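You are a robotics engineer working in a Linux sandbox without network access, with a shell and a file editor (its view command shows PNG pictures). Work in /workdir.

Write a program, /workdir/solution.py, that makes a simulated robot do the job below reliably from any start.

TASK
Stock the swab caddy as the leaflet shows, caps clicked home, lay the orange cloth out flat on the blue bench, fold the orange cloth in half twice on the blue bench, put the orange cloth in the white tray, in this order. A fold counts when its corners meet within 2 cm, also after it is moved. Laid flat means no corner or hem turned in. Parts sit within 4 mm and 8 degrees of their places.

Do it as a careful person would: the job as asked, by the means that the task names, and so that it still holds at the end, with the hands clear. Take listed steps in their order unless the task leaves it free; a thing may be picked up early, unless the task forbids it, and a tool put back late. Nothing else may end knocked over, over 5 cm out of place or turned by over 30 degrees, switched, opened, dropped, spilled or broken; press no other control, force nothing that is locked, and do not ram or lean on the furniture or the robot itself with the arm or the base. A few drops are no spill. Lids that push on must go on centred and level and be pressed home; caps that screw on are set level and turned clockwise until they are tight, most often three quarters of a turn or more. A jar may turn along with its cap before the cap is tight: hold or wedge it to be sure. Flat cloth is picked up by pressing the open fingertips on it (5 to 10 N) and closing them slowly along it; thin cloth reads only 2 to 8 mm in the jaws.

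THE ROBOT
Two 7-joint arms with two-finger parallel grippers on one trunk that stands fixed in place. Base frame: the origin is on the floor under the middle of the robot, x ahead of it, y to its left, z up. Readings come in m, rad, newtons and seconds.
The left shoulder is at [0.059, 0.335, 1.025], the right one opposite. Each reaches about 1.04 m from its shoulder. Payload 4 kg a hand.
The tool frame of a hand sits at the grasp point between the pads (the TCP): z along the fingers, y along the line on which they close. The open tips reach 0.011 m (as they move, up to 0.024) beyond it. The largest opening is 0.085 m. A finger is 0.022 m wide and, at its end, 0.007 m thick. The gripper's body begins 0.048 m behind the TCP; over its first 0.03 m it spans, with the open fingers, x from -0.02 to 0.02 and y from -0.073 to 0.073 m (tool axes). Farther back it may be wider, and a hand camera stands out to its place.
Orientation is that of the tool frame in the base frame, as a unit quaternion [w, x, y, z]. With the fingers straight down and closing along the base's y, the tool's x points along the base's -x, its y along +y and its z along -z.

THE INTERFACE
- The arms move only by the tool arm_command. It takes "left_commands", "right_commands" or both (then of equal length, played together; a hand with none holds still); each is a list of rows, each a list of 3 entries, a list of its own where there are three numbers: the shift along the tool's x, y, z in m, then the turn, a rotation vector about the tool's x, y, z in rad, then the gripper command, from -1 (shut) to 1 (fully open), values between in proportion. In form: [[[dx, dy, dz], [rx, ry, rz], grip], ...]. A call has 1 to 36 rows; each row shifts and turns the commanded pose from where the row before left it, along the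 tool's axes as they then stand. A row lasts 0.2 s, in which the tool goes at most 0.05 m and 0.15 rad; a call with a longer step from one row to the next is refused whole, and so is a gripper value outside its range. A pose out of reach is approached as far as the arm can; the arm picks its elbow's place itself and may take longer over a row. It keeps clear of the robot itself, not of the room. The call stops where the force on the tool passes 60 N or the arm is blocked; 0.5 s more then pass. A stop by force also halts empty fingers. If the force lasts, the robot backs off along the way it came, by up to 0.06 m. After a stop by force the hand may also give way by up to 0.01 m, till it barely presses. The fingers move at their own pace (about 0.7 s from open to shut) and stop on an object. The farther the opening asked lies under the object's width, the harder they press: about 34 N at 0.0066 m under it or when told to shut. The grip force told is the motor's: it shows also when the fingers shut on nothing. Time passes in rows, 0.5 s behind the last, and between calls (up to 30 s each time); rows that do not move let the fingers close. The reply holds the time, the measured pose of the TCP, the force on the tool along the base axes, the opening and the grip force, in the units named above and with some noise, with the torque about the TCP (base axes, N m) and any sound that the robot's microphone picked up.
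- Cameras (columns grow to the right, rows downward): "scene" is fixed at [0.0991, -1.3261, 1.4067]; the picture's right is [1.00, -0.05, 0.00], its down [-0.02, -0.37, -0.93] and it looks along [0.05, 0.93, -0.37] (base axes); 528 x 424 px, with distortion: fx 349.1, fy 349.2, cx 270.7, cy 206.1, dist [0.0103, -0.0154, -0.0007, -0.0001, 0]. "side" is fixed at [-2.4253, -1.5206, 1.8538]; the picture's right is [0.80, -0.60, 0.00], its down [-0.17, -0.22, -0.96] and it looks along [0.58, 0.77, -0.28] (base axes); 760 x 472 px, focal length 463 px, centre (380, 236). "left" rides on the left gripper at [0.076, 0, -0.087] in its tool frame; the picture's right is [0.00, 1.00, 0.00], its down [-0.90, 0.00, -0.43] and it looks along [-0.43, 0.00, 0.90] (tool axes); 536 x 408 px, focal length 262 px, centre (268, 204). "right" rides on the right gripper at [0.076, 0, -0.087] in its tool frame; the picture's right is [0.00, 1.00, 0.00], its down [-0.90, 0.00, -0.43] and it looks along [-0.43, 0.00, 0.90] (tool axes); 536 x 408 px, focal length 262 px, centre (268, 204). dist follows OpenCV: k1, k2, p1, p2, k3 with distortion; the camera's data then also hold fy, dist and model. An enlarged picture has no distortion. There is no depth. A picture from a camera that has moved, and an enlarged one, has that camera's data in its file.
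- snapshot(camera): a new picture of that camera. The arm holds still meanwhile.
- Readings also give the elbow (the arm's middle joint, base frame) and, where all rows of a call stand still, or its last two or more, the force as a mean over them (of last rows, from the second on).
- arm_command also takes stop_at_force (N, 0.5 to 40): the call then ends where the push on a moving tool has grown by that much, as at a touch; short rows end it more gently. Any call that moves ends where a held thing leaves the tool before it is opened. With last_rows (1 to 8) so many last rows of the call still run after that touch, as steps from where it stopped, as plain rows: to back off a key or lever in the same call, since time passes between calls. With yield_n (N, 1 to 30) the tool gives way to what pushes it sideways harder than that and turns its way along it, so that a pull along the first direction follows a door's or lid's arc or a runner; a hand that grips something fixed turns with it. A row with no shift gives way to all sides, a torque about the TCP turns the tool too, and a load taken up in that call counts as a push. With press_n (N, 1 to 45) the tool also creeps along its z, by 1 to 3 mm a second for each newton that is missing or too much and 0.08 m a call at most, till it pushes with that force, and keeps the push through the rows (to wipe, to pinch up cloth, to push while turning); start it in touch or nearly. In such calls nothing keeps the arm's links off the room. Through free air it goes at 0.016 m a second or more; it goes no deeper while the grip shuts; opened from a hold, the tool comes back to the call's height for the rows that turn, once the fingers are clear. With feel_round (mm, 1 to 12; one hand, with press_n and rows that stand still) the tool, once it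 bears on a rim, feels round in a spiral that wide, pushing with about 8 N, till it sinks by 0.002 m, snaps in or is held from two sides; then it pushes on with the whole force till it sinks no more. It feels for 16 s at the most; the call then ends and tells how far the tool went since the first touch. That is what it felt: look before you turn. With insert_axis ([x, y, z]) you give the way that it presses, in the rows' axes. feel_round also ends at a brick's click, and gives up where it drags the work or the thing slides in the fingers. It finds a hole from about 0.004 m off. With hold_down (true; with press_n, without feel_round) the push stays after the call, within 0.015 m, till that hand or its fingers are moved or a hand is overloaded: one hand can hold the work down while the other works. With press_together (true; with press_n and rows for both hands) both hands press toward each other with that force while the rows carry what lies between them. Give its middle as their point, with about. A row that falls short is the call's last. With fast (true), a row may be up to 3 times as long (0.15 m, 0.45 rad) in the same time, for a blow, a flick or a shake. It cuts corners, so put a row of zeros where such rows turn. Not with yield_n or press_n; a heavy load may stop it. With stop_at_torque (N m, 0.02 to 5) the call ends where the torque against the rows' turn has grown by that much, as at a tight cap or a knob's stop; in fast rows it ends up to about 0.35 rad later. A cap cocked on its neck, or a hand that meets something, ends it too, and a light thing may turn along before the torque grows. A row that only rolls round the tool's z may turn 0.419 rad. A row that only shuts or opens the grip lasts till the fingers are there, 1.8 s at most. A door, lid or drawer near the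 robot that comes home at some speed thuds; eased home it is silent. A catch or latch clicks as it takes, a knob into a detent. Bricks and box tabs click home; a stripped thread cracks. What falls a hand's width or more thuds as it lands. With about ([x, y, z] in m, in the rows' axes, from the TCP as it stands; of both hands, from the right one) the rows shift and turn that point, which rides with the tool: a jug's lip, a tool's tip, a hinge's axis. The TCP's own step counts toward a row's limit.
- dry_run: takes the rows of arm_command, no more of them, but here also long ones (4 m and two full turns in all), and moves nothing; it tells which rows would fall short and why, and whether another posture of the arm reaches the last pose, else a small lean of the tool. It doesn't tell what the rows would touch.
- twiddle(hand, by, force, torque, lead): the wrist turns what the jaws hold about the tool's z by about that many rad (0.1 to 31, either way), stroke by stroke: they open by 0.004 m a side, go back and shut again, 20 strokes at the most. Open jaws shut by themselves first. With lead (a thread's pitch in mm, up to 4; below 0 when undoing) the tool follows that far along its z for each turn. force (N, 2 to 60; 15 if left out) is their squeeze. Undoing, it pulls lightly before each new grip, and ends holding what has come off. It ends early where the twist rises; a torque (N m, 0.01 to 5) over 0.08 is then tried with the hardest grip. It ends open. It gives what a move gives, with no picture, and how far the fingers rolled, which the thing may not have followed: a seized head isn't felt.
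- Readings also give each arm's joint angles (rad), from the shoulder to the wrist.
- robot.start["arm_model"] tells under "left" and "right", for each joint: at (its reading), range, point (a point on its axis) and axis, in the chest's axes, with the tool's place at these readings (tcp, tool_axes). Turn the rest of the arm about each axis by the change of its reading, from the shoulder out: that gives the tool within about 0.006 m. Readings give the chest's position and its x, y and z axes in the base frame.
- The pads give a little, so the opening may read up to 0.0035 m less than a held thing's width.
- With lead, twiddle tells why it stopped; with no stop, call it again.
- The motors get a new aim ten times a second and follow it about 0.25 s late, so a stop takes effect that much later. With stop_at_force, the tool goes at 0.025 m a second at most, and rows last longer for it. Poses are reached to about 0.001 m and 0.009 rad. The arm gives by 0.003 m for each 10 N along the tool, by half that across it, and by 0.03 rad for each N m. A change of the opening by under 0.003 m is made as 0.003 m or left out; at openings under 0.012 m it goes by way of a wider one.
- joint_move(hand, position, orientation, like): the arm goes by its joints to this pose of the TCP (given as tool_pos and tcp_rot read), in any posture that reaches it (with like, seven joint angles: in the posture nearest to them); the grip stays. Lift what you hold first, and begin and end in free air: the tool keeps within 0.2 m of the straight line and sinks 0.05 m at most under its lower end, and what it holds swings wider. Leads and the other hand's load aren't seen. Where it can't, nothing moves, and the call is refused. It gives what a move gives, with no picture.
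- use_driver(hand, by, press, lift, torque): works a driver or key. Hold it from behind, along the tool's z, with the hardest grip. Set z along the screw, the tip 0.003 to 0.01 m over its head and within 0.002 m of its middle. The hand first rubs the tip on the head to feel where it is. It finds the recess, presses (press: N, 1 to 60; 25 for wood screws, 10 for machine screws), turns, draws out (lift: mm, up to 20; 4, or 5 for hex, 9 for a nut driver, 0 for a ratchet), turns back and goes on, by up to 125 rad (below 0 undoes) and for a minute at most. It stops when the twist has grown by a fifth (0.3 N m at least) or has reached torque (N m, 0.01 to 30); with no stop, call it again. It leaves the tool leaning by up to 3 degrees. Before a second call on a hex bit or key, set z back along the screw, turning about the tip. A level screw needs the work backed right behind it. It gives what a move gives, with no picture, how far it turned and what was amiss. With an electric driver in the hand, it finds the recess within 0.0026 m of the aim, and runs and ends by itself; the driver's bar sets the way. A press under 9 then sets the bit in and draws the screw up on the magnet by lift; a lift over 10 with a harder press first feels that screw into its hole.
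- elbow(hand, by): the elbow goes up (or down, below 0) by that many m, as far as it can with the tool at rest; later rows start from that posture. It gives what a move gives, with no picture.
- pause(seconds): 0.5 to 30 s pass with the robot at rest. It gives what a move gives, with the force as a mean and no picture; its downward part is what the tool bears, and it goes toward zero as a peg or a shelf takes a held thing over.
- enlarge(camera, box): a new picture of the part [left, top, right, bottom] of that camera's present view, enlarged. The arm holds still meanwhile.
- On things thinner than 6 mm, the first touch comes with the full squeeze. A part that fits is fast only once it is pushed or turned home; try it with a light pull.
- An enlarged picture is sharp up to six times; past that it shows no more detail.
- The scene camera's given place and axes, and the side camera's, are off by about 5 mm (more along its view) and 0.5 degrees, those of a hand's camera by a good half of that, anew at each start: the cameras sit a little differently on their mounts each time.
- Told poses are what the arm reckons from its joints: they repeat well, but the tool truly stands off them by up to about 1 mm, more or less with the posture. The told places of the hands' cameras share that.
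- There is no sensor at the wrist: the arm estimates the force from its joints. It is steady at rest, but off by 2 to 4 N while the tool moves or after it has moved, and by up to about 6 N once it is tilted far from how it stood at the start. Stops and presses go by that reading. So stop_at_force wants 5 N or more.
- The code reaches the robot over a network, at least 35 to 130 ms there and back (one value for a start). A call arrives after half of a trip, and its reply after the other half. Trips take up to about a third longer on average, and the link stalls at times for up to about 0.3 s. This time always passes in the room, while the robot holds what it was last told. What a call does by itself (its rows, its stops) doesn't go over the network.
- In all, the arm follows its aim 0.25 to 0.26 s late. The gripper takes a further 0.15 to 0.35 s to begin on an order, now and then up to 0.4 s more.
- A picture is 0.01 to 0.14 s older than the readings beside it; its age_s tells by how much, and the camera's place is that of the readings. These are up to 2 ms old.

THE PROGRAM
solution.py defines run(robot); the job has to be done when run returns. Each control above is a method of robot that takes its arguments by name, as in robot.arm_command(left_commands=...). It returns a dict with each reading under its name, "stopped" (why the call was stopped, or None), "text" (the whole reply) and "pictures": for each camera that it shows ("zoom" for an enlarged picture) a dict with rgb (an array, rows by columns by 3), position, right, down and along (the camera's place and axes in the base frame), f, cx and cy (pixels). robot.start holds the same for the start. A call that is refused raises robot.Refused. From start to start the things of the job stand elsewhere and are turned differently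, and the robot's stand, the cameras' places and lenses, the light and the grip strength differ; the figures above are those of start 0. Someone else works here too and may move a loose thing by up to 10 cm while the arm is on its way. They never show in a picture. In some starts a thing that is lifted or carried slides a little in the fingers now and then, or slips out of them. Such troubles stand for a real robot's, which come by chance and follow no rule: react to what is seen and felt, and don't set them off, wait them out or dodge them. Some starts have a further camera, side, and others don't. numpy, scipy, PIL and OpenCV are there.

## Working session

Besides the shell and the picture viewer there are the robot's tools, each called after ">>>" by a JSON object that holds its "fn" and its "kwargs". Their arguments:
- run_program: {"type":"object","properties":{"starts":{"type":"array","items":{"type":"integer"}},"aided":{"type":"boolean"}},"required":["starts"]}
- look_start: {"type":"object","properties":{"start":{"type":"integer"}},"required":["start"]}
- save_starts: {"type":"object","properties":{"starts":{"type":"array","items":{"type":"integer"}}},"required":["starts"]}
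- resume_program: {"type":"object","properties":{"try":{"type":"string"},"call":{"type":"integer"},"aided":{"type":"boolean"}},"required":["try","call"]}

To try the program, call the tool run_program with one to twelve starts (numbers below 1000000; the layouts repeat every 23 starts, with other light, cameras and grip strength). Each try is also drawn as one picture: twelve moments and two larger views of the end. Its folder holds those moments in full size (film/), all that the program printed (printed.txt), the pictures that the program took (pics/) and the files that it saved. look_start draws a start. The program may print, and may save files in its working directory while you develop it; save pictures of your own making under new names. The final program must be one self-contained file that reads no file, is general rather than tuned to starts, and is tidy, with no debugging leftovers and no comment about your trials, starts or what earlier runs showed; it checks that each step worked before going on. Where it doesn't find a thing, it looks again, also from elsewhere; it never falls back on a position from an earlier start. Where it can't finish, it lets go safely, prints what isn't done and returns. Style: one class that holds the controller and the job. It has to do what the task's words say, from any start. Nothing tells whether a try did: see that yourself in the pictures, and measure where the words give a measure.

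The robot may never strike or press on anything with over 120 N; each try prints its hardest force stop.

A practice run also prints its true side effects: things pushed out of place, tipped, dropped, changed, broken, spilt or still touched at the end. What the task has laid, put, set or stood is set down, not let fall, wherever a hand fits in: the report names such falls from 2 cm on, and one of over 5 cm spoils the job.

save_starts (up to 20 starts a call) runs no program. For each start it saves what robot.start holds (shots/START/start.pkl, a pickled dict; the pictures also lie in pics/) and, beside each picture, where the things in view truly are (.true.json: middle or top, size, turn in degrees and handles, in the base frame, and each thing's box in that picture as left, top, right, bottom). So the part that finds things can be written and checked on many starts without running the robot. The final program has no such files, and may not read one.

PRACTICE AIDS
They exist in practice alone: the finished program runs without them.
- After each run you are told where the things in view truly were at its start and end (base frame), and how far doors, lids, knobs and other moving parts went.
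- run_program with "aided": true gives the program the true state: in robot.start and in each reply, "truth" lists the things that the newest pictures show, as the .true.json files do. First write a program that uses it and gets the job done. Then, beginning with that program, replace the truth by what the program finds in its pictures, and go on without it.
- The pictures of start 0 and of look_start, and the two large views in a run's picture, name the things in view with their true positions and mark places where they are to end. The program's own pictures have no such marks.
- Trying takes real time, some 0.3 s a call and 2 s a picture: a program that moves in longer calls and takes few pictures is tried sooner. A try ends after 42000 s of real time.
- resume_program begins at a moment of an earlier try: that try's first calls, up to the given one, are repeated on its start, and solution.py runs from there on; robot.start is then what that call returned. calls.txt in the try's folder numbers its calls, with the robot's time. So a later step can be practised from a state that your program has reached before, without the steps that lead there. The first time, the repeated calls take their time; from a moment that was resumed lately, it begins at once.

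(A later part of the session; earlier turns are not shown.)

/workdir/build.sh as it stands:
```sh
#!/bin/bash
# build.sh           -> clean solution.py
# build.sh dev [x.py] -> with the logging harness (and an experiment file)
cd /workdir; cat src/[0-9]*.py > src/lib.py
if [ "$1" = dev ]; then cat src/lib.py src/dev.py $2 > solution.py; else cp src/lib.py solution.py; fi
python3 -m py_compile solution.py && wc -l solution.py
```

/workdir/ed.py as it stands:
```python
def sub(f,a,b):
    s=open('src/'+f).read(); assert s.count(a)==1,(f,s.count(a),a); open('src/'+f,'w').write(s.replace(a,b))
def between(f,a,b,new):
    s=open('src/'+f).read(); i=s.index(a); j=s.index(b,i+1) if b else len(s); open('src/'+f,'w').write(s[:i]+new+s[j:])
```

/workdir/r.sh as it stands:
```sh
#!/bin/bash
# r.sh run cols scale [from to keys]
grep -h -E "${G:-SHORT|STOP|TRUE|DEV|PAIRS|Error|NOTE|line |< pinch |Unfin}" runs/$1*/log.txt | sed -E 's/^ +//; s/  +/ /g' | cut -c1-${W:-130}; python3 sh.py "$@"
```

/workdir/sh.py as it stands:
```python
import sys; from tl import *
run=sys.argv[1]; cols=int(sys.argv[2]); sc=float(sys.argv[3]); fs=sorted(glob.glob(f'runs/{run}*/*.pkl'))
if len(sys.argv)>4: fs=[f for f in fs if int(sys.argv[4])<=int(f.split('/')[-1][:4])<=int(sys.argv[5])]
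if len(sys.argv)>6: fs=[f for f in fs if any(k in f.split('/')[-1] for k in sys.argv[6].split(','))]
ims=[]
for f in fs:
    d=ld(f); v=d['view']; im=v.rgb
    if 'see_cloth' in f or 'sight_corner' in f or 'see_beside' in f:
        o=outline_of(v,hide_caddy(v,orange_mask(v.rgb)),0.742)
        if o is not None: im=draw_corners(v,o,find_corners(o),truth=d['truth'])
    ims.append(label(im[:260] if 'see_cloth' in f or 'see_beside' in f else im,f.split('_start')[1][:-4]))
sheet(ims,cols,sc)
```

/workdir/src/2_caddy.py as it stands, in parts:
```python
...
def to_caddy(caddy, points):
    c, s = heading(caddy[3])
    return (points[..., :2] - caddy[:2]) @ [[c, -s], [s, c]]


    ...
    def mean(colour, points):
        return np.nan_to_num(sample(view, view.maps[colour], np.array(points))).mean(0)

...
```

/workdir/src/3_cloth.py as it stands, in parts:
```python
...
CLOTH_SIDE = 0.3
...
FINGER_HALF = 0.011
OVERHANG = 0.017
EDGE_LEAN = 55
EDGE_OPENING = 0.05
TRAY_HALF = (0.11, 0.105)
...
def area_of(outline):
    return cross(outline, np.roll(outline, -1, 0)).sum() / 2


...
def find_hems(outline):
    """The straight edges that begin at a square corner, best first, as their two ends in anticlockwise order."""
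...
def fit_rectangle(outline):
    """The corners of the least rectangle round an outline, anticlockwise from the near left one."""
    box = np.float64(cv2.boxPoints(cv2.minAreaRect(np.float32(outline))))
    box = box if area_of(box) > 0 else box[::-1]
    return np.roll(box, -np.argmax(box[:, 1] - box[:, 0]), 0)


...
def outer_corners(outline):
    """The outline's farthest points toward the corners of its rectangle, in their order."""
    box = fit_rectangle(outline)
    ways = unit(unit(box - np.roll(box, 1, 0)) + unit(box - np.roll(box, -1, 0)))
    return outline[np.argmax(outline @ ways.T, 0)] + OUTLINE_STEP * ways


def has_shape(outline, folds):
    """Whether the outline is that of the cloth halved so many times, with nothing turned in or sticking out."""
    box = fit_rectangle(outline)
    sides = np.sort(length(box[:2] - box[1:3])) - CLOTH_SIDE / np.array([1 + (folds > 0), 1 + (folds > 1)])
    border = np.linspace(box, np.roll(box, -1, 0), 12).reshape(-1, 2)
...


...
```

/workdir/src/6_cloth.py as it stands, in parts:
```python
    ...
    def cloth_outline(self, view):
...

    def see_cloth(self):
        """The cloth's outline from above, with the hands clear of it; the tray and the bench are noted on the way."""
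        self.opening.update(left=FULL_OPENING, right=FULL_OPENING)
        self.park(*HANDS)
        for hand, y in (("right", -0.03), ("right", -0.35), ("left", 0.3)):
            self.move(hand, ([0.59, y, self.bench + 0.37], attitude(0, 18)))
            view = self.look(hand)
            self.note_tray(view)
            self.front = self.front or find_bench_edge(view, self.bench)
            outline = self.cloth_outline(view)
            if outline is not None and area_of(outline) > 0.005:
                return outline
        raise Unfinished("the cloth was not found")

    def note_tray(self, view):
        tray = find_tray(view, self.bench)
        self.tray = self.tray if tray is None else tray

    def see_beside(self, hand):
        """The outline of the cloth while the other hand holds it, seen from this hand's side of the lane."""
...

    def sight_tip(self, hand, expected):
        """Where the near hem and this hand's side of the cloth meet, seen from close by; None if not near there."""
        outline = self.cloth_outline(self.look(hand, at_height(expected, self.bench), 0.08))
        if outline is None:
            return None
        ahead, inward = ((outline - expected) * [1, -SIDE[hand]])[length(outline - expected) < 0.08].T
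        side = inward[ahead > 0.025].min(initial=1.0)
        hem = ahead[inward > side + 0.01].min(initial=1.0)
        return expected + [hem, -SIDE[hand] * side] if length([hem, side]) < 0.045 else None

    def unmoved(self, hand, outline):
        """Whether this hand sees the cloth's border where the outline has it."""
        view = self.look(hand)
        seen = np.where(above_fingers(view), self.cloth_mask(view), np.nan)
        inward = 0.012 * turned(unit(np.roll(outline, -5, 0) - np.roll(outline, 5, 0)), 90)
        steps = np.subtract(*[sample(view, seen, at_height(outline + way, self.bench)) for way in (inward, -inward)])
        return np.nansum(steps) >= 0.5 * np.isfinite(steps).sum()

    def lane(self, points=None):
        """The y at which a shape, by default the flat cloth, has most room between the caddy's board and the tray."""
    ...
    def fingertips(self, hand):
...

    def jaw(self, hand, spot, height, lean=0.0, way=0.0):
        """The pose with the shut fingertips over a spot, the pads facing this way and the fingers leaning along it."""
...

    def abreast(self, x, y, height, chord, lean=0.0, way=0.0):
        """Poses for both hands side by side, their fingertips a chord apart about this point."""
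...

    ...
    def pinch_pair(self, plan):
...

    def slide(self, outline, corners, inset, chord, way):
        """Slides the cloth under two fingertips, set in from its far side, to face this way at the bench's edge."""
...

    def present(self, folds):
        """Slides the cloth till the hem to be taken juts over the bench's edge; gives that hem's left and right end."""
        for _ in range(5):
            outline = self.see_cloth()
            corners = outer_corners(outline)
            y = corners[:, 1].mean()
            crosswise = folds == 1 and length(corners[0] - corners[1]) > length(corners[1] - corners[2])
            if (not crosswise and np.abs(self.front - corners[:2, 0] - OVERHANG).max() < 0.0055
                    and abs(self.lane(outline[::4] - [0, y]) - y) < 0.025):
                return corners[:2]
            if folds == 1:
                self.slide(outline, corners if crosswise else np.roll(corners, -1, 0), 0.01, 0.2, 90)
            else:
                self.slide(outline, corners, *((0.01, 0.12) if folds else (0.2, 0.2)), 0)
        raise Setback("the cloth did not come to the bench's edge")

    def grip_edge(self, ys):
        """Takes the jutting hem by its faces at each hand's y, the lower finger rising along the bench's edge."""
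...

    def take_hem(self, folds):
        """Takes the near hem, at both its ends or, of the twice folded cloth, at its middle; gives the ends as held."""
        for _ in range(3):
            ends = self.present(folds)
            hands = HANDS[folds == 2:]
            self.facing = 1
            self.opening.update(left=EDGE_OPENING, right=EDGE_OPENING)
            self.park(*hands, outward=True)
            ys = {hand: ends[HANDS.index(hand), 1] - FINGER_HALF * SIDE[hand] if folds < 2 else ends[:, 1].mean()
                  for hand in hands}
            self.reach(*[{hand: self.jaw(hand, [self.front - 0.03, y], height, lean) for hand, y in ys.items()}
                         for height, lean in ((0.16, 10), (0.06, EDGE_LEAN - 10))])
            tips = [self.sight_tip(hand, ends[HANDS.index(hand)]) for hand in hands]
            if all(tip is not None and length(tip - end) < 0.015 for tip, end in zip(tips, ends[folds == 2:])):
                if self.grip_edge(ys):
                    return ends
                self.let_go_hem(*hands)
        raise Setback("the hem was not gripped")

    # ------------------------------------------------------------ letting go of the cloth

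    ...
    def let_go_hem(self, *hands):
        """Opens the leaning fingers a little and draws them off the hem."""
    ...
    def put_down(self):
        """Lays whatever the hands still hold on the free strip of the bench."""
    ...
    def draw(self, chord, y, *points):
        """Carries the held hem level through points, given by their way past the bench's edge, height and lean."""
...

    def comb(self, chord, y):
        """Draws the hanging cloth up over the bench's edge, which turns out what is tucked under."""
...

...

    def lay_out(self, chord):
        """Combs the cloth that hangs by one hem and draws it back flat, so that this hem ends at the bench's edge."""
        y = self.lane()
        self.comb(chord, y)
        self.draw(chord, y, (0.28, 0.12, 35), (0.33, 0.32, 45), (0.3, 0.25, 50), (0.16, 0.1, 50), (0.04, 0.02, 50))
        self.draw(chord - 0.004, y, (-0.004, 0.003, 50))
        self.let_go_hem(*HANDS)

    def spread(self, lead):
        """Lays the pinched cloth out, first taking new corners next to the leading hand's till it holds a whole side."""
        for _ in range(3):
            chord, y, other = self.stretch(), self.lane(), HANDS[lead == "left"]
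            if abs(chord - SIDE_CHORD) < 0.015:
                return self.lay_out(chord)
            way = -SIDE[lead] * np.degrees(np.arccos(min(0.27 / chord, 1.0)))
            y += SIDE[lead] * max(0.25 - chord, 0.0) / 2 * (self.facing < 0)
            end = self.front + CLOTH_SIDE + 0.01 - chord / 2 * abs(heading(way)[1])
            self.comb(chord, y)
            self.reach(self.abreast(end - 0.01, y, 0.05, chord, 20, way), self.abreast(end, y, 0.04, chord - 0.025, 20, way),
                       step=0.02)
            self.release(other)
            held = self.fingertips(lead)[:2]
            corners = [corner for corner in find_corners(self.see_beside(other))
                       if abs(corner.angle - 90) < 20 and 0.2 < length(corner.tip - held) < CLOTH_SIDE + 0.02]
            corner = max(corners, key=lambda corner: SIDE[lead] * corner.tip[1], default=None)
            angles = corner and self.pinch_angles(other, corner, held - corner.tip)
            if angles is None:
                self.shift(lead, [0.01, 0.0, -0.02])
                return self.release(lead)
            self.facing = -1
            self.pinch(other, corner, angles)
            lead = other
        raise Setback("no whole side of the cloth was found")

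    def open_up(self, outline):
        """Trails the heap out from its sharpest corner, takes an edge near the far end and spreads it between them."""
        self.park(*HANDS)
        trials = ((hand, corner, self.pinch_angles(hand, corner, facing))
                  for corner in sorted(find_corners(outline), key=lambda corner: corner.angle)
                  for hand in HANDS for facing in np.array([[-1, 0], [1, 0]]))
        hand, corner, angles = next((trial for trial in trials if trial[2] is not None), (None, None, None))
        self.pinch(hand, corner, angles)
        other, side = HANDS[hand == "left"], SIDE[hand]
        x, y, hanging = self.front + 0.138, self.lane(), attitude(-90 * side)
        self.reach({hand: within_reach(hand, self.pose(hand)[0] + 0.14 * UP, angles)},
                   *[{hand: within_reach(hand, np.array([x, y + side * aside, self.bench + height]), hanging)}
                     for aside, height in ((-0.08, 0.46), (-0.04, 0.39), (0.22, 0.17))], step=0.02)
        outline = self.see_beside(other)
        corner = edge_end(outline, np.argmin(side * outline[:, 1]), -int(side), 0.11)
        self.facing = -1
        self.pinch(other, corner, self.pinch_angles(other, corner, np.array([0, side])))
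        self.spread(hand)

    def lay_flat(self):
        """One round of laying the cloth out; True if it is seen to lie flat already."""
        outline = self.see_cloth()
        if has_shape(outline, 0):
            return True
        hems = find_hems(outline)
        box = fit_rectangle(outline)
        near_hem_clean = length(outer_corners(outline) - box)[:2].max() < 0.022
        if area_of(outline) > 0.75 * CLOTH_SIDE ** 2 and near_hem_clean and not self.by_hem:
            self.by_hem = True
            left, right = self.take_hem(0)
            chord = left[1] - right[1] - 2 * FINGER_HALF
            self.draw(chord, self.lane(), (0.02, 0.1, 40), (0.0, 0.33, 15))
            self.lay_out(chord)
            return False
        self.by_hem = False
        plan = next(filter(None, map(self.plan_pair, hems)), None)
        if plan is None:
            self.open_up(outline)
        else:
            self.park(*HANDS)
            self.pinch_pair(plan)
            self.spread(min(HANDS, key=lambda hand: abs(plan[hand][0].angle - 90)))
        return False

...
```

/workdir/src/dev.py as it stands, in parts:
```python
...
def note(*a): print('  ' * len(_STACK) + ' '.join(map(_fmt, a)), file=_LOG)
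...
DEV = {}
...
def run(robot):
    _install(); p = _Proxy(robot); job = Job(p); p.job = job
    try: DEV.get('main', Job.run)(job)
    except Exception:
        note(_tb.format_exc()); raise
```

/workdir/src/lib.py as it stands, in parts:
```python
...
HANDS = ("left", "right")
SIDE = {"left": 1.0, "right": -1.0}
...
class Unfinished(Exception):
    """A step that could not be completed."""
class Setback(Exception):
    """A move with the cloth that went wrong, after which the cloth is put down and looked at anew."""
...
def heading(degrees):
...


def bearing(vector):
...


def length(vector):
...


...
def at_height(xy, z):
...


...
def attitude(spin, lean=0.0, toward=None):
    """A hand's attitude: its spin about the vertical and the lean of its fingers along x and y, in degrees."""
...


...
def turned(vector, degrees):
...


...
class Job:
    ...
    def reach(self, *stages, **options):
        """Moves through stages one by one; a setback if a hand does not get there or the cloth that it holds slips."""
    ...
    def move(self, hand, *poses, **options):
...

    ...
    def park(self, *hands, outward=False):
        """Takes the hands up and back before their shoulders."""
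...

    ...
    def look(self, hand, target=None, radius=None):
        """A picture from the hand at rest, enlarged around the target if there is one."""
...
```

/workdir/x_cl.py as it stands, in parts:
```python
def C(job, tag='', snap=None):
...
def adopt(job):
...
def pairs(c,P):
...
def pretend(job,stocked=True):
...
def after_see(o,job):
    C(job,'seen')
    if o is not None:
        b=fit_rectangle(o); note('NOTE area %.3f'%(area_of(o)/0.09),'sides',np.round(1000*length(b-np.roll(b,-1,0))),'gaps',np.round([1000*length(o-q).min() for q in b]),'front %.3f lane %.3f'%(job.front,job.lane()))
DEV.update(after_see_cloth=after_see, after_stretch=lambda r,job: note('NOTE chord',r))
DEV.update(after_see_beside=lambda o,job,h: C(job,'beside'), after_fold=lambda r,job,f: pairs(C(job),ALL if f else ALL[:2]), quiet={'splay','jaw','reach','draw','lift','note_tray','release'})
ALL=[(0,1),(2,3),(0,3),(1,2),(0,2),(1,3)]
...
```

View /workdir/v/m.png

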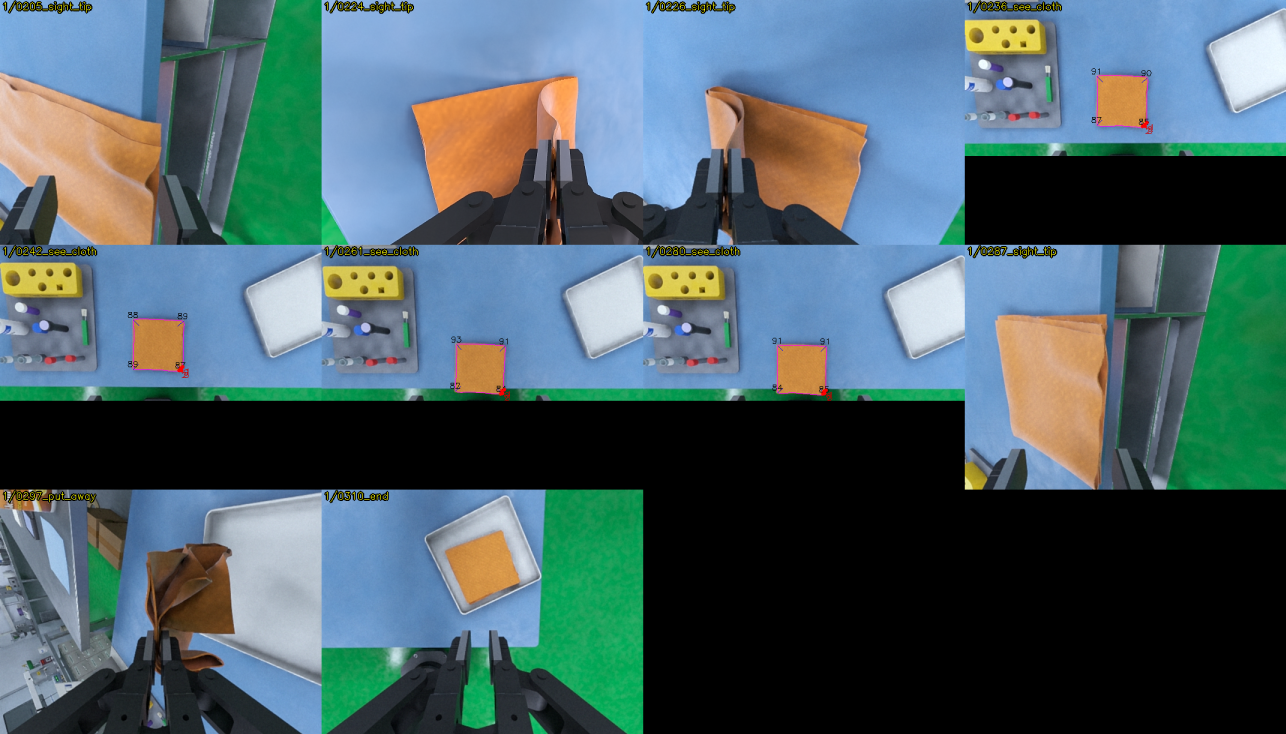

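```bash
cd /workdir && python3 - <<'E'
from ed import *
sub('6_cloth.py','''            if outline is not None and area_of(outline) > 0.005:
                return outline''','''            if outline is not None and area_of(outline) > 0.005 and abs(outline[:, 1].mean() - y) < 0.22:
                return outline''')
sub('6_cloth.py','''    def present(self, folds):
        """Slides the cloth till the hem to be taken juts over the bench's edge; gives that hem's left and right end."""
        for _ in range(5):
            outline = self.see_cloth()
            corners''','''    def present(self, outline, folds):
        """Slides the cloth till the hem to be taken juts over the bench's edge; gives that hem's left and right end."""
        for _ in range(5):
            corners''')
sub('6_cloth.py','''                self.slide(outline, corners, *((0.01, 0.12) if folds else (0.2, 0.2)), 0)
''','''                self.slide(outline, corners, *((0.01, 0.12) if folds else (0.2, 0.2)), 0)
            outline = self.see_cloth()
''')
between('6_cloth.py','    def take_hem','    # ------------------------------------------------------------ letting go','''    def take_hem(self, outline, folds):
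        """Takes the near hem at both its ends or, if it is folded twice, near its corners; gives the ends as held."""
        ends = self.present(outline, folds)
        hands = HANDS[folds == 2:]
        self.facing = 1
        self.opening.update(left=EDGE_OPENING, right=EDGE_OPENING)
        self.park(*hands, outward=True)
        ys = {hand: ends[HANDS.index(hand), 1] - SIDE[hand] * (FINGER_HALF if folds < 2 else PACKET_HOLD) for hand in hands}
        self.reach(*[{hand: self.jaw(hand, [self.front - 0.03, y], height, lean) for hand, y in ys.items()}
                     for height, lean in ((0.16, 10), (0.06, EDGE_LEAN - 10))])
        for hand, end in zip(hands, ends[folds == 2:]):
            if length(self.sight_tip(hand, end) - end) > 0.015:
                raise Setback("the cloth has moved")
        if not self.grip_edge(ys):
            self.let_go_hem(*hands)
            raise Setback("the hem was not gripped")
        return ends

''')
between('6_cloth.py','    def sight_tip','    def unmoved','''    def sight_tip(self, hand, expected):
        """Where the near hem and this hand's side of the cloth meet, seen from close by."""
        outline = self.cloth_outline(self.look(hand, at_height(expected, self.bench), 0.08))
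        if outline is not None:
            ahead, inward = ((outline - expected) * [1, -SIDE[hand]])[length(outline - expected) < 0.08].T
            side = inward[ahead > 0.025].min(initial=1.0)
            hem = ahead[inward > side + 0.01].min(initial=1.0)
            if length([hem, side]) < 0.045:
                return expected + [hem, -SIDE[hand] * side]
        raise Setback("the cloth's corner is not where it should be")

''')
between('6_cloth.py','    def lay_out','    def spread','''    def lay_out(self, chord, lean):
        """Combs the cloth that hangs by one hem and draws it back flat, so that this hem ends at the bench's edge."""
        y = self.lane()
        self.comb(chord, y)
        self.draw(chord, y, (0.28, 0.12, 35), (0.33, 0.32, 45), (0.3, 0.25, (45 + lean) / 2), (0.16, 0.1, lean),
                  (0.04, 0.02, lean))
        self.draw(chord - 0.004, y, (-0.004, 0.003, lean))
        self.let_go_hem(*HANDS)

''')
sub('6_cloth.py','return self.lay_out(chord)','return self.lay_out(chord, 25)')
between('6_cloth.py','    def lay_flat','','''    def lay_flat(self, outline):
        """One round of laying the cloth out: by its hem if it lies nearly open, else by pinched corners."""
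        near_hem_clean = length(outer_corners(outline) - fit_rectangle(outline))[:2].max() < 0.022
        self.by_hem = not self.by_hem and near_hem_clean and area_of(outline) > 0.75 * CLOTH_SIDE ** 2
        if self.by_hem:
            chord, _ = self.hang(outline, 0)
            return self.lay_out(chord, 50)
        plan = next(filter(None, map(self.plan_pair, find_hems(outline))), None)
        self.park(*HANDS)
        if plan is None:
            return self.open_up(outline)
        self.pinch_pair(plan)
        self.spread(min(HANDS, key=lambda hand: abs(plan[hand][0].angle - 90)))

    # ------------------------------------------------------------ folding the cloth and putting it away

    def hang(self, outline, folds):
        """Lifts the cloth by its near hem; gives how far apart the fingertips are and how deep they hold it."""
        ends = self.take_hem(outline, folds)
        depth = np.mean([self.fingertips(hand)[0] for hand in HANDS]) - ends[:, 0].mean()
        chord = ends[0, 1] - ends[1, 1] - 2 * FINGER_HALF
        self.draw(chord, self.lane(), (0.02, 0.1, 40), (0.0, 0.33, 15))
        return chord, depth

    def fold(self, outline, folds):
        """Folds the cloth in half: trails the far hem onto the bench and brings the held one back on top of it."""
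        chord, depth = self.hang(outline, folds)
        y = self.lane()
        self.comb(chord, y)
        self.draw(chord, y, (0.28, 0.09, 25), (0.23, 0.12, 25), (0.17, 0.12, 30), (0.115, 0.085, 40))
        ends = [self.sight_tip(hand, np.array([self.front + 0.05, y + SIDE[hand] * (chord / 2 + FINGER_HALF)]))
                for hand in HANDS]
        way = bearing(ends[0] - ends[1]) - 90
        goal = np.mean(ends, 0) + (depth + 0.002 + 0.005 * folds) * heading(way)
        self.reach(self.abreast(*goal + 0.02 * heading(way), 0.045, chord, 50, way),
                   self.abreast(*goal, 0.014 + 0.003 * folds, chord, EDGE_LEAN, way), step=0.012)
        self.let_go_hem(*HANDS)

    def put_away(self, outline):
        """Takes the folded cloth by its hems and draws it flat into the tray."""
        def over_tray(along, height, lean):
            way = (self.tray[3] + 45) % 90 - 45
            spot = self.tray[:2] + turned([along, PACKET_HOLD - CLOTH_SIDE / 4], way)
            return {hand: self.jaw(hand, spot, height, lean, way)}

        hand = "right"
        self.find_tray()
        self.take_hem(outline, 2)
        here = self.fingertips(hand)
        self.reach({hand: self.jaw(hand, here + [0.03, 0, 0], 0.08, 50)}, {hand: self.jaw(hand, here + [0.08, 0, 0], 0.2, 45)},
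                   over_tray(0.05, 0.2, 45), step=0.02)
        self.note_tray(self.look(hand))
        self.reach(over_tray(0.05, 0.2, 45), over_tray(0.05, 0.145, 45), over_tray(0.005, 0.1, 45),
                   over_tray(-0.03, 0.055, 40), over_tray(-0.045, 0.02, 35), step=0.015)
        self.let_go_hem(hand)

    def find_tray(self):
        """Looks at the tray from above, and along the bench for it if it is not there."""
        for y in ([] if self.tray is None else [self.tray[1]]) + [-0.35, -0.6, -0.1]:
            self.move("right", ([0.59, y, self.bench + 0.37], attitude(0, 18)))
            if self.note_tray(self.look("right")):
                return
        raise Unfinished("the tray was not found")

    def beyond_tray(self, outline):
        """How far each point of an outline lies outside the tray's rim; below zero within it."""
        return np.ones(len(outline)) if self.tray is None else (np.abs(to_caddy(self.tray, outline)) - TRAY_HALF).max(1)

    def do_cloth(self):
        """Looks at the cloth before each step and goes on from the last state that it is seen to have reached."""
        folds = 0
        for _ in range(20):
            outline = self.see_cloth()
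            beyond = self.beyond_tray(outline)
            if folds == 2 and has_shape(outline, 2) and beyond.max() < 0:
                return
            reached = [count for count in range(folds + 1) if has_shape(outline, count) and beyond.min() > -0.005]
            try:
                folds = min(reached[0] + 1, 2) if reached else 0
                if not reached:
                    self.lay_flat(outline)
                elif reached[0] < 2:
                    self.fold(outline, reached[0])
                else:
                    self.put_away(outline)
            except Setback:
                self.put_down()
        raise Unfinished("the cloth is not folded in the tray")
''')
sub('6_cloth.py','''        self.tray = self.tray if tray is None else tray
''','''        self.tray = self.tray if tray is None else tray
        return tray is not None
''')
sub('6_cloth.py','''takes an edge near the far end and spreads it between them."""
        self.park(*HANDS)
''','''takes an edge near the far end and spreads it between them."""
''')
sub('3_cloth.py','EDGE_LEAN = 55','PACKET_HOLD = 0.04\nEDGE_LEAN = 55')
E
sed -i 's/def find_tray(self)/def locate_tray(self)/; s/self\.find_tray()/self.locate_tray()/' src/6_cloth.py
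grep -n -A4 "def to_caddy\|def from_caddy" src/2_caddy.py
cat > x1.py <<'E'
def main(job):
    pretend(job,False); adopt(job)
    try: job.do_cloth()
    except Unfinished as e: note('Unfinished',e)
    pairs(C(job,'end'),ALL)
DEV.update(main=main)
E
python3 - <<'E'
s=open('x_cl.py').read()
s=s.replace("after_fold=lambda r,job,f: pairs(C(job),ALL if f else ALL[:2]), ","")
s=s.replace("    C(job,'seen')\n","    c=C(job,'seen')\n    if c is not None and o is not None and has_shape(o,2): pairs(c,ALL)\n")
s=s.replace("quiet={'splay',","quiet={'splay','beyond_tray','do_cloth',")
s+='''
_Sb=Setback.__init__
def _sb(self,*a): note('NOTE Setback',*a); _Sb(self,*a)
Setback.__init__=_sb
'''
open('x_cl.py','w').write(s)
E
./build.sh dev "x_cl.py x1.py"
```

```text
59:def from_caddy(caddy, points):
60-    """Points of the caddy's top in the base frame; caddy is its x, y, z and yaw in degrees."""
61-    c, s = heading(caddy[3])
62-    return at_height(np.asarray(points, float)[..., :2] @ [[c, s], [-s, c]] + caddy[:2], caddy[2])
63-
--
65:def to_caddy(caddy, points):
66-    c, s = heading(caddy[3])
67-    return (points[..., :2] - caddy[:2]) @ [[c, -s], [s, c]]
68-
69-
1654 solution.py
```

>>> {"fn": "run_program", "kwargs": {"starts": [2,7,12], "aided": true}}

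```text
start 2: the program crashed; ended at 398 s after 189 calls; force stops 0; side effects: cad cloth is still touched; picture: runs/054_start2/film.png
truly, at the start (base frame, m): alcohol spray middle [0.685, 0.375, 0.799], turned -90.0 degrees; swab tube middle [0.6, 0.375, 0.785], turned -90.0 degrees; swab tube middle [0.6, 0.325, 0.785], turned -90.0 degrees; inspection torch middle [0.685, 0.25, 0.79], turned -90.0 degrees; die brush middle [0.689, 0.19, 0.754], turned -90.0 degrees; test strip vial middle [0.733, 0.33, 0.776], turned -90.0 degrees; spray cap middle [0.685, 0.312, 0.762], turned -90.0 degrees; test swab middle [0.6, 0.257, 0.786], turned -90.0 degrees; test swab middle [0.603, 0.204, 0.786], turned -90.0 degrees; orange cloth middle [0.745, -0.082, 0.76], its own corners [[0.823, -0.037, 0.741], [0.801, -0.12, 0.741], [0.777, -0.111, 0.785], [0.708, 0.019, 0.741]], 24% lying open; blue bench top [0.81, 0.05, 0.74], turned -90.0 degrees; white tray top [0.707, -0.367, 0.744], turned -63.0 degrees; caddy board middle [0.71, 0.29, 0.769], turned -90.0 degrees; cloth tray middle [0.707, -0.367, 0.752], turned -63.0 degrees; swab caddy middle [0.81, 0.29, 0.765], turned -90.0 degrees
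truly, at the end (base frame, m): alcohol spray middle [0.685, 0.375, 0.799], turned -90.0 degrees; swab tube middle [0.6, 0.375, 0.785], turned -90.0 degrees; swab tube middle [0.6, 0.325, 0.785], turned -90.0 degrees; inspection torch middle [0.685, 0.25, 0.79], turned -90.0 degrees; die brush middle [0.689, 0.19, 0.754], turned -90.0 degrees; test strip vial middle [0.733, 0.33, 0.776], turned -90.0 degrees; spray cap middle [0.685, 0.312, 0.762], turned -90.0 degrees; test swab middle [0.6, 0.257, 0.786], turned -90.0 degrees; test swab middle [0.603, 0.204, 0.786], turned -90.0 degrees; orange cloth middle [0.56, -0.047, 0.948], its own corners [[0.559, -0.088, 0.853], [0.555, 0.063, 1.063], [0.554, -0.122, 1.071], [0.544, -0.184, 0.828]], 13% lying open; blue bench top [0.81, 0.05, 0.74], turned -90.0 degrees; white tray top [0.707, -0.367, 0.744], turned -63.0 degrees; caddy board middle [0.71, 0.29, 0.769], turned -90.0 degrees
truly, parts that move: pink mailer right outer wall turns from 90 (shut) to 0 (open) degrees: -0 at the start, -0 to -0 on the way, -0 at the end; pink mailer back wall turns from 90 (shut) to 0 (open) degrees: -0 at the start, -0 to -0 on the way, -0 at the end
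 in open_up
    self.spread(hand)
    ~~~~~~~~~~~^^^^^^
  File "solution.py", line 1596, in g
    try: r = f(*a, **k)
             ~^^^^^^^^^
  File "solution.py", line 1416, in spread
    chord, y, other = self.stretch(), self.lane(), HANDS[lead == "left"]
                      ~~~~~~~~~~~~^^
  File "solution.py", line 1596, in g
    try: r = f(*a, **k)
             ~^^^^^^^^^
  File "solution.py", line 1395, in stretch
    self.reach({hand: within_reach(hand, at_height(self.pose(hand)[0], self.bench + 0.2), self.pose(hand)[1])
    ~~~~~~~~~~^^^^^^^^^^^^^^^^^^^^^^^^^^^^^^^^^^^^^^^^^^^^^^^^^^^^^^^^^^^^^^^^^^^^^^^^^^^^^^^^^^^^^^^^^^^^^^^
                for hand in HANDS}, self.abreast(x, y, 0.33, chord), step=0.025)
                ^^^^^^^^^^^^^^^^^^^^^^^^^^^^^^^^^^^^^^^^^^^^^^^^^^^^^^^^^^^^^^^^
  File "solution.py", line 690, in reach
    raise Setback("a hand did not get to its place")
<run_path>.Setback: a hand did not get to its place

During handling of the above exception, another exception occurred:

Traceback (most recent call last):
  File "solution.py", line 1612, in run
    try: DEV.get('main', Job.run)(job)
         ~~~~~~~~~~~~~~~~~~~~~~~~^^^^^
  File "solution.py", line 1651, in main
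    try: job.do_cloth()
         ~~~~~~~~~~~~^^
  File "solution.py", line 1543, in do_cloth
    self.put_down()
    ~~~~~~~~~~~~~^^
  File "solution.py", line 1596, in g
    try: r = f(*a, **k)
             ~^^^^^^^^^
  File "solution.py", line 1371, in put_down
    self.park(*[hand for hand in HANDS if hand not in holding])
    ~~~~~~~~~^^^^^^^^^^^^^^^^^^^^^^^^^^^^^^^^^^^^^^^^^^^^^^^^^^
  File "solution.py", line 733, in park
    self.move_both({hand: within_reach(hand, at_height(position, max(position[2], self.bench + 0.22)), angles)
    ~~~~~~~~~~~~~~^^^^^^^^^^^^^^^^^^^^^^^^^^^^^^^^^^^^^^^^^^^^^^^^^^^^^^^^^^^^^^^^^^^^^^^^^^^^^^^^^^^^^^^^^^^^
  File "solution.py", line 665, in move_both
    count = max(max(length(np.subtract(goals[hand][0], poses[hand][0])) / step,
ValueError: max() iterable argument is empty

start 7: the program crashed; ended at 255 s after 127 calls; force stops 0; side effects: cad cloth is still touched; picture: runs/054_start7/film.png
truly, at the start (base frame, m): alcohol spray middle [0.685, 0.375, 0.799], turned -90.0 degrees; swab tube middle [0.6, 0.375, 0.785], turned -90.0 degrees; swab tube middle [0.6, 0.325, 0.785], turned -90.0 degrees; inspection torch middle [0.685, 0.25, 0.79], turned -90.0 degrees; die brush middle [0.689, 0.19, 0.754], turned -90.0 degrees; test strip vial middle [0.733, 0.33, 0.776], turned -90.0 degrees; spray cap middle [0.685, 0.312, 0.762], turned -90.0 degrees; orange cloth middle [0.744, -0.082, 0.761], its own corners [[0.823, -0.037, 0.741], [0.801, -0.122, 0.741], [0.766, -0.117, 0.79], [0.71, 0.017, 0.744]], 22% lying open; blue bench top [0.81, 0.05, 0.74], turned -90.0 degrees; white tray top [0.764, -0.3, 0.744], turned -129.0 degrees; cloth tray middle [0.764, -0.3, 0.752], turned -129.0 degrees
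truly, at the end (base frame, m): alcohol spray middle [0.685, 0.375, 0.799], turned -90.0 degrees; swab tube middle [0.6, 0.325, 0.785], turned -90.0 degrees; inspection torch middle [0.685, 0.25, 0.79], turned -90.0 degrees; die brush middle [0.689, 0.19, 0.754], turned -90.0 degrees; test strip vial middle [0.733, 0.33, 0.776], turned -90.0 degrees; spray cap middle [0.685, 0.312, 0.762], turned -90.0 degrees; test swab middle [0.6, 0.257, 0.786], turned -90.0 degrees; test swab middle [0.603, 0.204, 0.786], turned -90.0 degrees; orange cloth middle [0.552, 0.004, 0.942], its own corners [[0.559, 0.129, 1.074], [0.555, -0.083, 1.072], [0.546, -0.039, 0.801], [0.581, 0.126, 0.801]], 7% lying open; blue bench top [0.81, 0.05, 0.74], turned -90.0 degrees; white tray top [0.764, -0.3, 0.744], turned -129.0 degrees; caddy board middle [0.71, 0.29, 0.769], turned -90.0 degrees; swab caddy middle [0.81, 0.29, 0.765], turned -90.0 degrees
^^^^^^^^^^^^^^^^^^^^^^^^^^^^^^^^^^^^^^^^^^^^^^^^^^^^^^^
  File "solution.py", line 1596, in g
    try: r = f(*a, **k)
             ~^^^^^^^^^
  File "solution.py", line 1416, in spread
    chord, y, other = self.stretch(), self.lane(), HANDS[lead == "left"]
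                      ~~~~~~~~~~~~^^
  File "solution.py", line 1596, in g
    try: r = f(*a, **k)
             ~^^^^^^^^^
  File "solution.py", line 1395, in stretch
    self.reach({hand: within_reach(hand, at_height(self.pose(hand)[0], self.bench + 0.2), self.pose(hand)[1])
    ~~~~~~~~~~^^^^^^^^^^^^^^^^^^^^^^^^^^^^^^^^^^^^^^^^^^^^^^^^^^^^^^^^^^^^^^^^^^^^^^^^^^^^^^^^^^^^^^^^^^^^^^^
                for hand in HANDS}, self.abreast(x, y, 0.33, chord), step=0.025)
                ^^^^^^^^^^^^^^^^^^^^^^^^^^^^^^^^^^^^^^^^^^^^^^^^^^^^^^^^^^^^^^^^
  File "solution.py", line 690, in reach
    raise Setback("a hand did not get to its place")
<run_path>.Setback: a hand did not get to its place

During handling of the above exception, another exception occurred:

Traceback (most recent call last):
  File "solution.py", line 1612, in run
    try: DEV.get('main', Job.run)(job)
         ~~~~~~~~~~~~~~~~~~~~~~~~^^^^^
  File "solution.py", line 1651, in main
    try: job.do_cloth()
         ~~~~~~~~~~~~^^
  File "solution.py", line 1543, in do_cloth
    self.put_down()
    ~~~~~~~~~~~~~^^
  File "solution.py", line 1596, in g
    try: r = f(*a, **k)
             ~^^^^^^^^^
  File "solution.py", line 1371, in put_down
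    self.park(*[hand for hand in HANDS if hand not in holding])
    ~~~~~~~~~^^^^^^^^^^^^^^^^^^^^^^^^^^^^^^^^^^^^^^^^^^^^^^^^^^
  File "solution.py", line 733, in park
    self.move_both({hand: within_reach(hand, at_height(position, max(position[2], self.bench + 0.22)), angles)
    ~~~~~~~~~~~~~~^^^^^^^^^^^^^^^^^^^^^^^^^^^^^^^^^^^^^^^^^^^^^^^^^^^^^^^^^^^^^^^^^^^^^^^^^^^^^^^^^^^^^^^^^^^^
  File "solution.py", line 665, in move_both
    count = max(max(length(np.subtract(goals[hand][0], poses[hand][0])) / step,
ValueError: max() iterable argument is empty

start 12: the program crashed; ended at 232 s after 110 calls; force stops 0; side effects: cad cloth is still touched; picture: runs/054_start12/film.png
truly, at the start (base frame, m): alcohol spray middle [0.685, 0.375, 0.799], turned -90.0 degrees; swab tube middle [0.6, 0.375, 0.785], turned -90.0 degrees; swab tube middle [0.6, 0.325, 0.785], turned -90.0 degrees; inspection torch middle [0.685, 0.25, 0.79], turned -90.0 degrees; die brush middle [0.689, 0.19, 0.754], turned -90.0 degrees; test strip vial middle [0.733, 0.33, 0.776], turned -90.0 degrees; spray cap middle [0.685, 0.312, 0.762], turned -90.0 degrees; test swab middle [0.6, 0.257, 0.786], turned -90.0 degrees; test swab middle [0.603, 0.204, 0.786], turned -90.0 degrees; orange cloth middle [0.745, -0.082, 0.76], its own corners [[0.823, -0.037, 0.741], [0.801, -0.12, 0.741], [0.777, -0.111, 0.785], [0.708, 0.019, 0.741]], 24% lying open; blue bench top [0.81, 0.05, 0.74], turned -90.0 degrees; white tray top [0.697, -0.402, 0.744], turned -66.0 degrees; caddy board middle [0.71, 0.29, 0.769], turned -90.0 degrees; cloth tray middle [0.697, -0.402, 0.752], turned -66.0 degrees; swab caddy middle [0.81, 0.29, 0.765], turned -90.0 degrees
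truly, at the end (base frame, m): alcohol spray middle [0.685, 0.375, 0.799], turned -90.0 degrees; swab tube middle [0.6, 0.375, 0.785], turned -90.0 degrees; swab tube middle [0.6, 0.325, 0.785], turned -90.0 degrees; inspection torch middle [0.685, 0.25, 0.79], turned -90.0 degrees; die brush middle [0.689, 0.19, 0.754], turned -90.0 degrees; test strip vial middle [0.733, 0.33, 0.776], turned -90.0 degrees; spray cap middle [0.685, 0.312, 0.762], turned -90.0 degrees; test swab middle [0.6, 0.257, 0.786], turned -90.0 degrees; test swab middle [0.599, 0.207, 0.786], turned -90.0 degrees; orange cloth middle [0.556, -0.03, 1.02], its own corners [[0.59, -0.047, 1.039], [0.571, 0.087, 0.963], [0.56, -0.186, 1.034], [0.55, -0.122, 0.899]], 16% lying open; blue bench top [0.81, 0.05, 0.74], turned -90.0 degrees; white tray top [0.697, -0.402, 0.744], turned -66.0 degrees; caddy board middle [0.71, 0.29, 0.769], turned -90.0 degrees
truly, parts that move: pink mailer front wall turns from 90 (shut) to 0 (open) degrees: 0 at the start, 0 to 0 on the way, 0 at the end
 in open_up
    self.spread(hand)
    ~~~~~~~~~~~^^^^^^
  File "solution.py", line 1596, in g
    try: r = f(*a, **k)
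             ~^^^^^^^^^
  File "solution.py", line 1416, in spread
    chord, y, other = self.stretch(), self.lane(), HANDS[lead == "left"]
                      ~~~~~~~~~~~~^^
  File "solution.py", line 1596, in g
    try: r = f(*a, **k)
             ~^^^^^^^^^
  File "solution.py", line 1395, in stretch
    self.reach({hand: within_reach(hand, at_height(self.pose(hand)[0], self.bench + 0.2), self.pose(hand)[1])
    ~~~~~~~~~~^^^^^^^^^^^^^^^^^^^^^^^^^^^^^^^^^^^^^^^^^^^^^^^^^^^^^^^^^^^^^^^^^^^^^^^^^^^^^^^^^^^^^^^^^^^^^^^
                for hand in HANDS}, self.abreast(x, y, 0.33, chord), step=0.025)
                ^^^^^^^^^^^^^^^^^^^^^^^^^^^^^^^^^^^^^^^^^^^^^^^^^^^^^^^^^^^^^^^^
  File "solution.py", line 690, in reach
    raise Setback("a hand did not get to its place")
<run_path>.Setback: a hand did not get to its place

During handling of the above exception, another exception occurred:

Traceback (most recent call last):
  File "solution.py", line 1612, in run
    try: DEV.get('main', Job.run)(job)
         ~~~~~~~~~~~~~~~~~~~~~~~~^^^^^
  File "solution.py", line 1651, in main
    try: job.do_cloth()
         ~~~~~~~~~~~~^^
  File "solution.py", line 1543, in do_cloth
    self.put_down()
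    ~~~~~~~~~~~~~^^
  File "solution.py", line 1596, in g
    try: r = f(*a, **k)
             ~^^^^^^^^^
  File "solution.py", line 1371, in put_down
    self.park(*[hand for hand in HANDS if hand not in holding])
    ~~~~~~~~~^^^^^^^^^^^^^^^^^^^^^^^^^^^^^^^^^^^^^^^^^^^^^^^^^^
  File "solution.py", line 733, in park
    self.move_both({hand: within_reach(hand, at_height(position, max(position[2], self.bench + 0.22)), angles)
    ~~~~~~~~~~~~~~^^^^^^^^^^^^^^^^^^^^^^^^^^^^^^^^^^^^^^^^^^^^^^^^^^^^^^^^^^^^^^^^^^^^^^^^^^^^^^^^^^^^^^^^^^^^
  File "solution.py", line 665, in move_both
    count = max(max(length(np.subtract(goals[hand][0], poses[hand][0])) / step,
ValueError: max() iterable argument is empty
```

```bash
cd /workdir; sed -i 's/note(_tb.format_exc()); raise/note(_tb.format_exc())/' src/dev.py; for s in 2 7 12; do echo == $s; G="SHORT|STOP|TRUE|NOTE|< (pinch|stretch)|> (spread|open_up|pinch_pair|lay_out)" W=200 ./r.sh 054_start$s 4 0.6 | grep -v "^> pinch_pair" | cut -c1-230; done; grep -B6 -m1 "Setback" runs/054_start7/log.txt | sed -E 's/^ +//' | cut -c1-220; G=XXX ./r.sh 054 5 0.5 0 999 see_,sight_corner
```

```text
== 2
TRUE seen [[823,-37,1],[801,-120,1],[777,-111,45],[708,19,1]] open 0.24 top 58 
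NOTE area 0.218 sides [183. 158. 183. 158.] gaps [35. 38. 13. 37.] front 0.510 lane -0.025
> open_up <(324, 2)>
< pinch None
TRUE beside [[666,70,1],[663,-91,1],[601,35,2],[644,167,157]] open 0.36 top 162 
< pinch None
> spread left
#35 t87.1 l [0.5595, 0.1356, 1.094] F[-1.0, -1.5, -0.8] op 0.0030 r [0.56, -0.1858, 1.095] F[0.9, 1.4, -1.3] op 0.0019 stop_at_force=5 STOP stopped in row 15 (left hand): the force on the tool changed
< stretch 0.2994
NOTE chord 0.2994
TRUE beside [[577,22,1],[642,-143,6],[627,-39,2],[797,77,48]] open 0.51 top 54 
< pinch None
#58 t127.8 l [0.5602, 0.1264, 1.0943] F[-2.0, -1.7, -1.3] op 0.0030 r [0.5602, -0.1793, 1.0941] F[1.2, 1.7, -0.3] op 0.0011 stop_at_force=5 STOP stopped in row 12 (left hand): the force on the tool ch
< stretch 0.2835
NOTE chord 0.2835
NOTE Setback the cloth slipped
#66 t143.7 r [0.7463, -0.1857, 1.0044] F[0.3, 0.8, 1.0] op 0.0000 STOP stopped (right hand): the held thing left the tool; the commanded pose 
TRUE seen [[646,-141,11],[672,-54,2],[624,-46,10],[784,18,23]] open 0.25 top 40 
NOTE area 0.227 sides [146. 198. 146. 198.] gaps [51. 10. 23. 31.] front 0.510 lane -0.025
> open_up <(325, 2)>
< pinch None
TRUE beside [[649,183,143],[728,34,24],[657,-102,1],[631,-9,30]] open 0.3 top 157 
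< pinch None
> spread left
#114 t256.9 l [0.56, 0.1168, 1.0951] F[-0.2, -2.5, 0.0] op 0.0048 r [0.5595, -0.1678, 1.0957] F[0.6, 2.0, -0.2] op 0.0030 stop_at_force=5 STOP stopped in row 9 (left hand): the force on the tool chang
< stretch 0.2623
NOTE chord 0.2623
> lay_out 0.2623 25
TRUE seen [[497,114,11],[768,57,2],[699,-231,5],[564,-151,6]] open 0.82 top 23 
NOTE area 0.787 sides [297. 289. 297. 289.] gaps [ 9. 69. 11. 4.] front 0.510 lane -0.025
> open_up <(543, 2)>
< pinch None
TRUE beside [[586,130,1],[641,188,140],[639,115,1],[694,-105,1]] open 0.37 top 157 
< pinch None
> spread left
#166 t359.1 l [0.5591, 0.1349, 1.0945] F[-1.7, -1.6, -1.4] op 0.0019 r [0.5594, -0.1852, 1.0957] F[0.6, 3.1, -1.1] op 0.0015 stop_at_force=5 STOP stopped in row 11 (left hand): the force on the tool c
< stretch 0.298
NOTE chord 0.298
TRUE beside [[619,-62,9],[808,95,32],[606,65,3],[649,-220,19]] open 0.55 top 51 
< pinch None
NOTE Setback a hand did not get to its place
== 7
TRUE seen [[823,-37,1],[801,-122,1],[766,-117,50],[710,17,4]] open 0.22 top 66 
NOTE area 0.193 sides [177. 152. 177. 152.] gaps [32. 47. 14. 31.] front 0.512 lane 0.009
> open_up <(312, 2)>
< pinch None
TRUE beside [[620,75,1],[700,-70,1],[606,155,7],[640,194,159]] open 0.36 top 162 
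< pinch None
> spread left
#35 t76.8 l [0.561, 0.1622, 1.0941] F[0.4, -3.1, 1.5] op 0.0015 r [0.5615, -0.1439, 1.0937] F[0.0, 5.6, 0.5] op 0.0022 stop_at_force=5 STOP stopped in row 10 (left hand): the force on the tool changed
< stretch 0.2835
NOTE chord 0.2835
TRUE beside [[574,59,1],[647,-134,4],[676,-50,2],[800,102,50]] open 0.59 top 57 
< pinch None
#58 t124.6 l [0.5619, 0.1509, 1.0957] F[0.0, -1.0, 1.1] op 0.0015 r [0.5617, -0.1327, 1.0942] F[-0.6, 4.0, -0.4] op 0.0019 stop_at_force=5 STOP stopped in row 9 (right hand): the force on the tool cha
< stretch 0.2611
NOTE chord 0.2611
> lay_out 0.2611 25
TRUE seen [[501,-134,-4],[788,-101,1],[737,27,3],[487,94,-13]] open 0.77 top 18 
NOTE area 0.699 sides [257. 290. 257. 290.] gaps [21. 6. 14. 44.] front 0.512 lane 0.009
< pinch None
< pinch None
< pinch_pair None
> spread right
#102 t208.5 l [0.5619, 0.0936, 1.0951] F[0.4, -0.5, 0.9] op 0.0022 r [0.5617, -0.0738, 1.0944] F[-0.1, 3.3, -0.9] op 0.0015 stop_at_force=5 STOP stopped in row 4 (left hand): the force on the tool cha
< stretch 0.1451
NOTE chord 0.1451
TRUE beside [[567,-113,1],[824,-59,39],[826,41,3],[559,74,3]] open 0.71 top 50 
< pinch None
NOTE Setback a hand did not get to its place
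== 12
TRUE seen [[823,-37,1],[801,-120,1],[777,-111,45],[708,19,1]] open 0.24 top 58 
NOTE area 0.222 sides [186. 159. 186. 159.] gaps [36. 38. 13. 37.] front 0.510 lane -0.025
> open_up <(326, 2)>
< pinch None
TRUE beside [[643,50,1],[669,-99,1],[623,26,9],[643,159,153]] open 0.36 top 160 
< pinch None
> spread left
#35 t78.3 l [0.5594, 0.1438, 1.0937] F[0.0, -6.2, 0.0] op 0.0019 r [0.5606, -0.1946, 1.0942] F[0.2, 4.3, -0.3] op 0.0019 stop_at_force=5 STOP stopped in row 17 (right hand): the force on the tool chan
< stretch 0.3163
NOTE chord 0.3163
TRUE beside [[582,23,1],[648,-186,3],[601,-28,3],[790,75,46]] open 0.47 top 54 
< pinch None
#58 t122.7 l [0.5603, 0.1208, 1.0935] F[0.0, -4.9, 0.8] op 0.0019 r [0.5603, -0.1706, 1.0945] F[1.1, 1.9, 0.5] op 0.0011 stop_at_force=5 STOP stopped in row 10 (left hand): the force on the tool chang
< stretch 0.2694
NOTE chord 0.2694
> lay_out 0.2694 25
#67 t139.1 l [0.8019, 0.1105, 0.9877] F[0.0, -2.8, -2.6] op 0.0019 r [0.8013, -0.1591, 0.9887] F[1.2, 1.4, -1.4] op 0.0000 STOP stopped in row 7 (right hand): the held thing left the tool; the comma 
NOTE Setback the cloth slipped
TRUE seen [[627,-10,2],[624,-81,3],[668,-50,12],[813,-6,38]] open 0.29 top 41 
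NOTE area 0.276 sides [191. 199. 191. 199.] gaps [42. 12. 66. 20.] front 0.510 lane -0.025
> open_up <(342, 2)>
< pinch None
TRUE beside [[705,135,51],[676,255,57],[693,16,4],[616,132,1]] open 0.2 top 168 
< pinch None
> spread left
NOTE Setback a hand did not get to its place
< pinch None
> stretch
#124 t245.0 l [0.5786, -0.1069, 0.7686] F[2.4, -0.3, -1.2] op 0.0015  
#125 t247.2 l [0.5783, -0.1058, 0.9404] F[2.5, 0.6, -0.7] op 0.0015 r [0.8143, -0.0517, 0.9406] F[-0.6, 0.4, -0.8] op 0.0015  
#126 t253.8 l [0.5591, 0.1111, 1.0962] F[0.5, -22.8, -1.0] op 0.0015 r [0.5584, -0.092, 1.0942] F[1.3, 24.2, -0.4] op 0.0015  
#127 t254.6 l [0.5592, 0.1179, 1.0963] F[-1.3, -35.5, 0.0] op 0.0019 r [0.5548, -0.0912, 1.0958] F[2.4, 38.2, -0.4] op 0.0015  
NOTE Setback a hand did not get to its place
```

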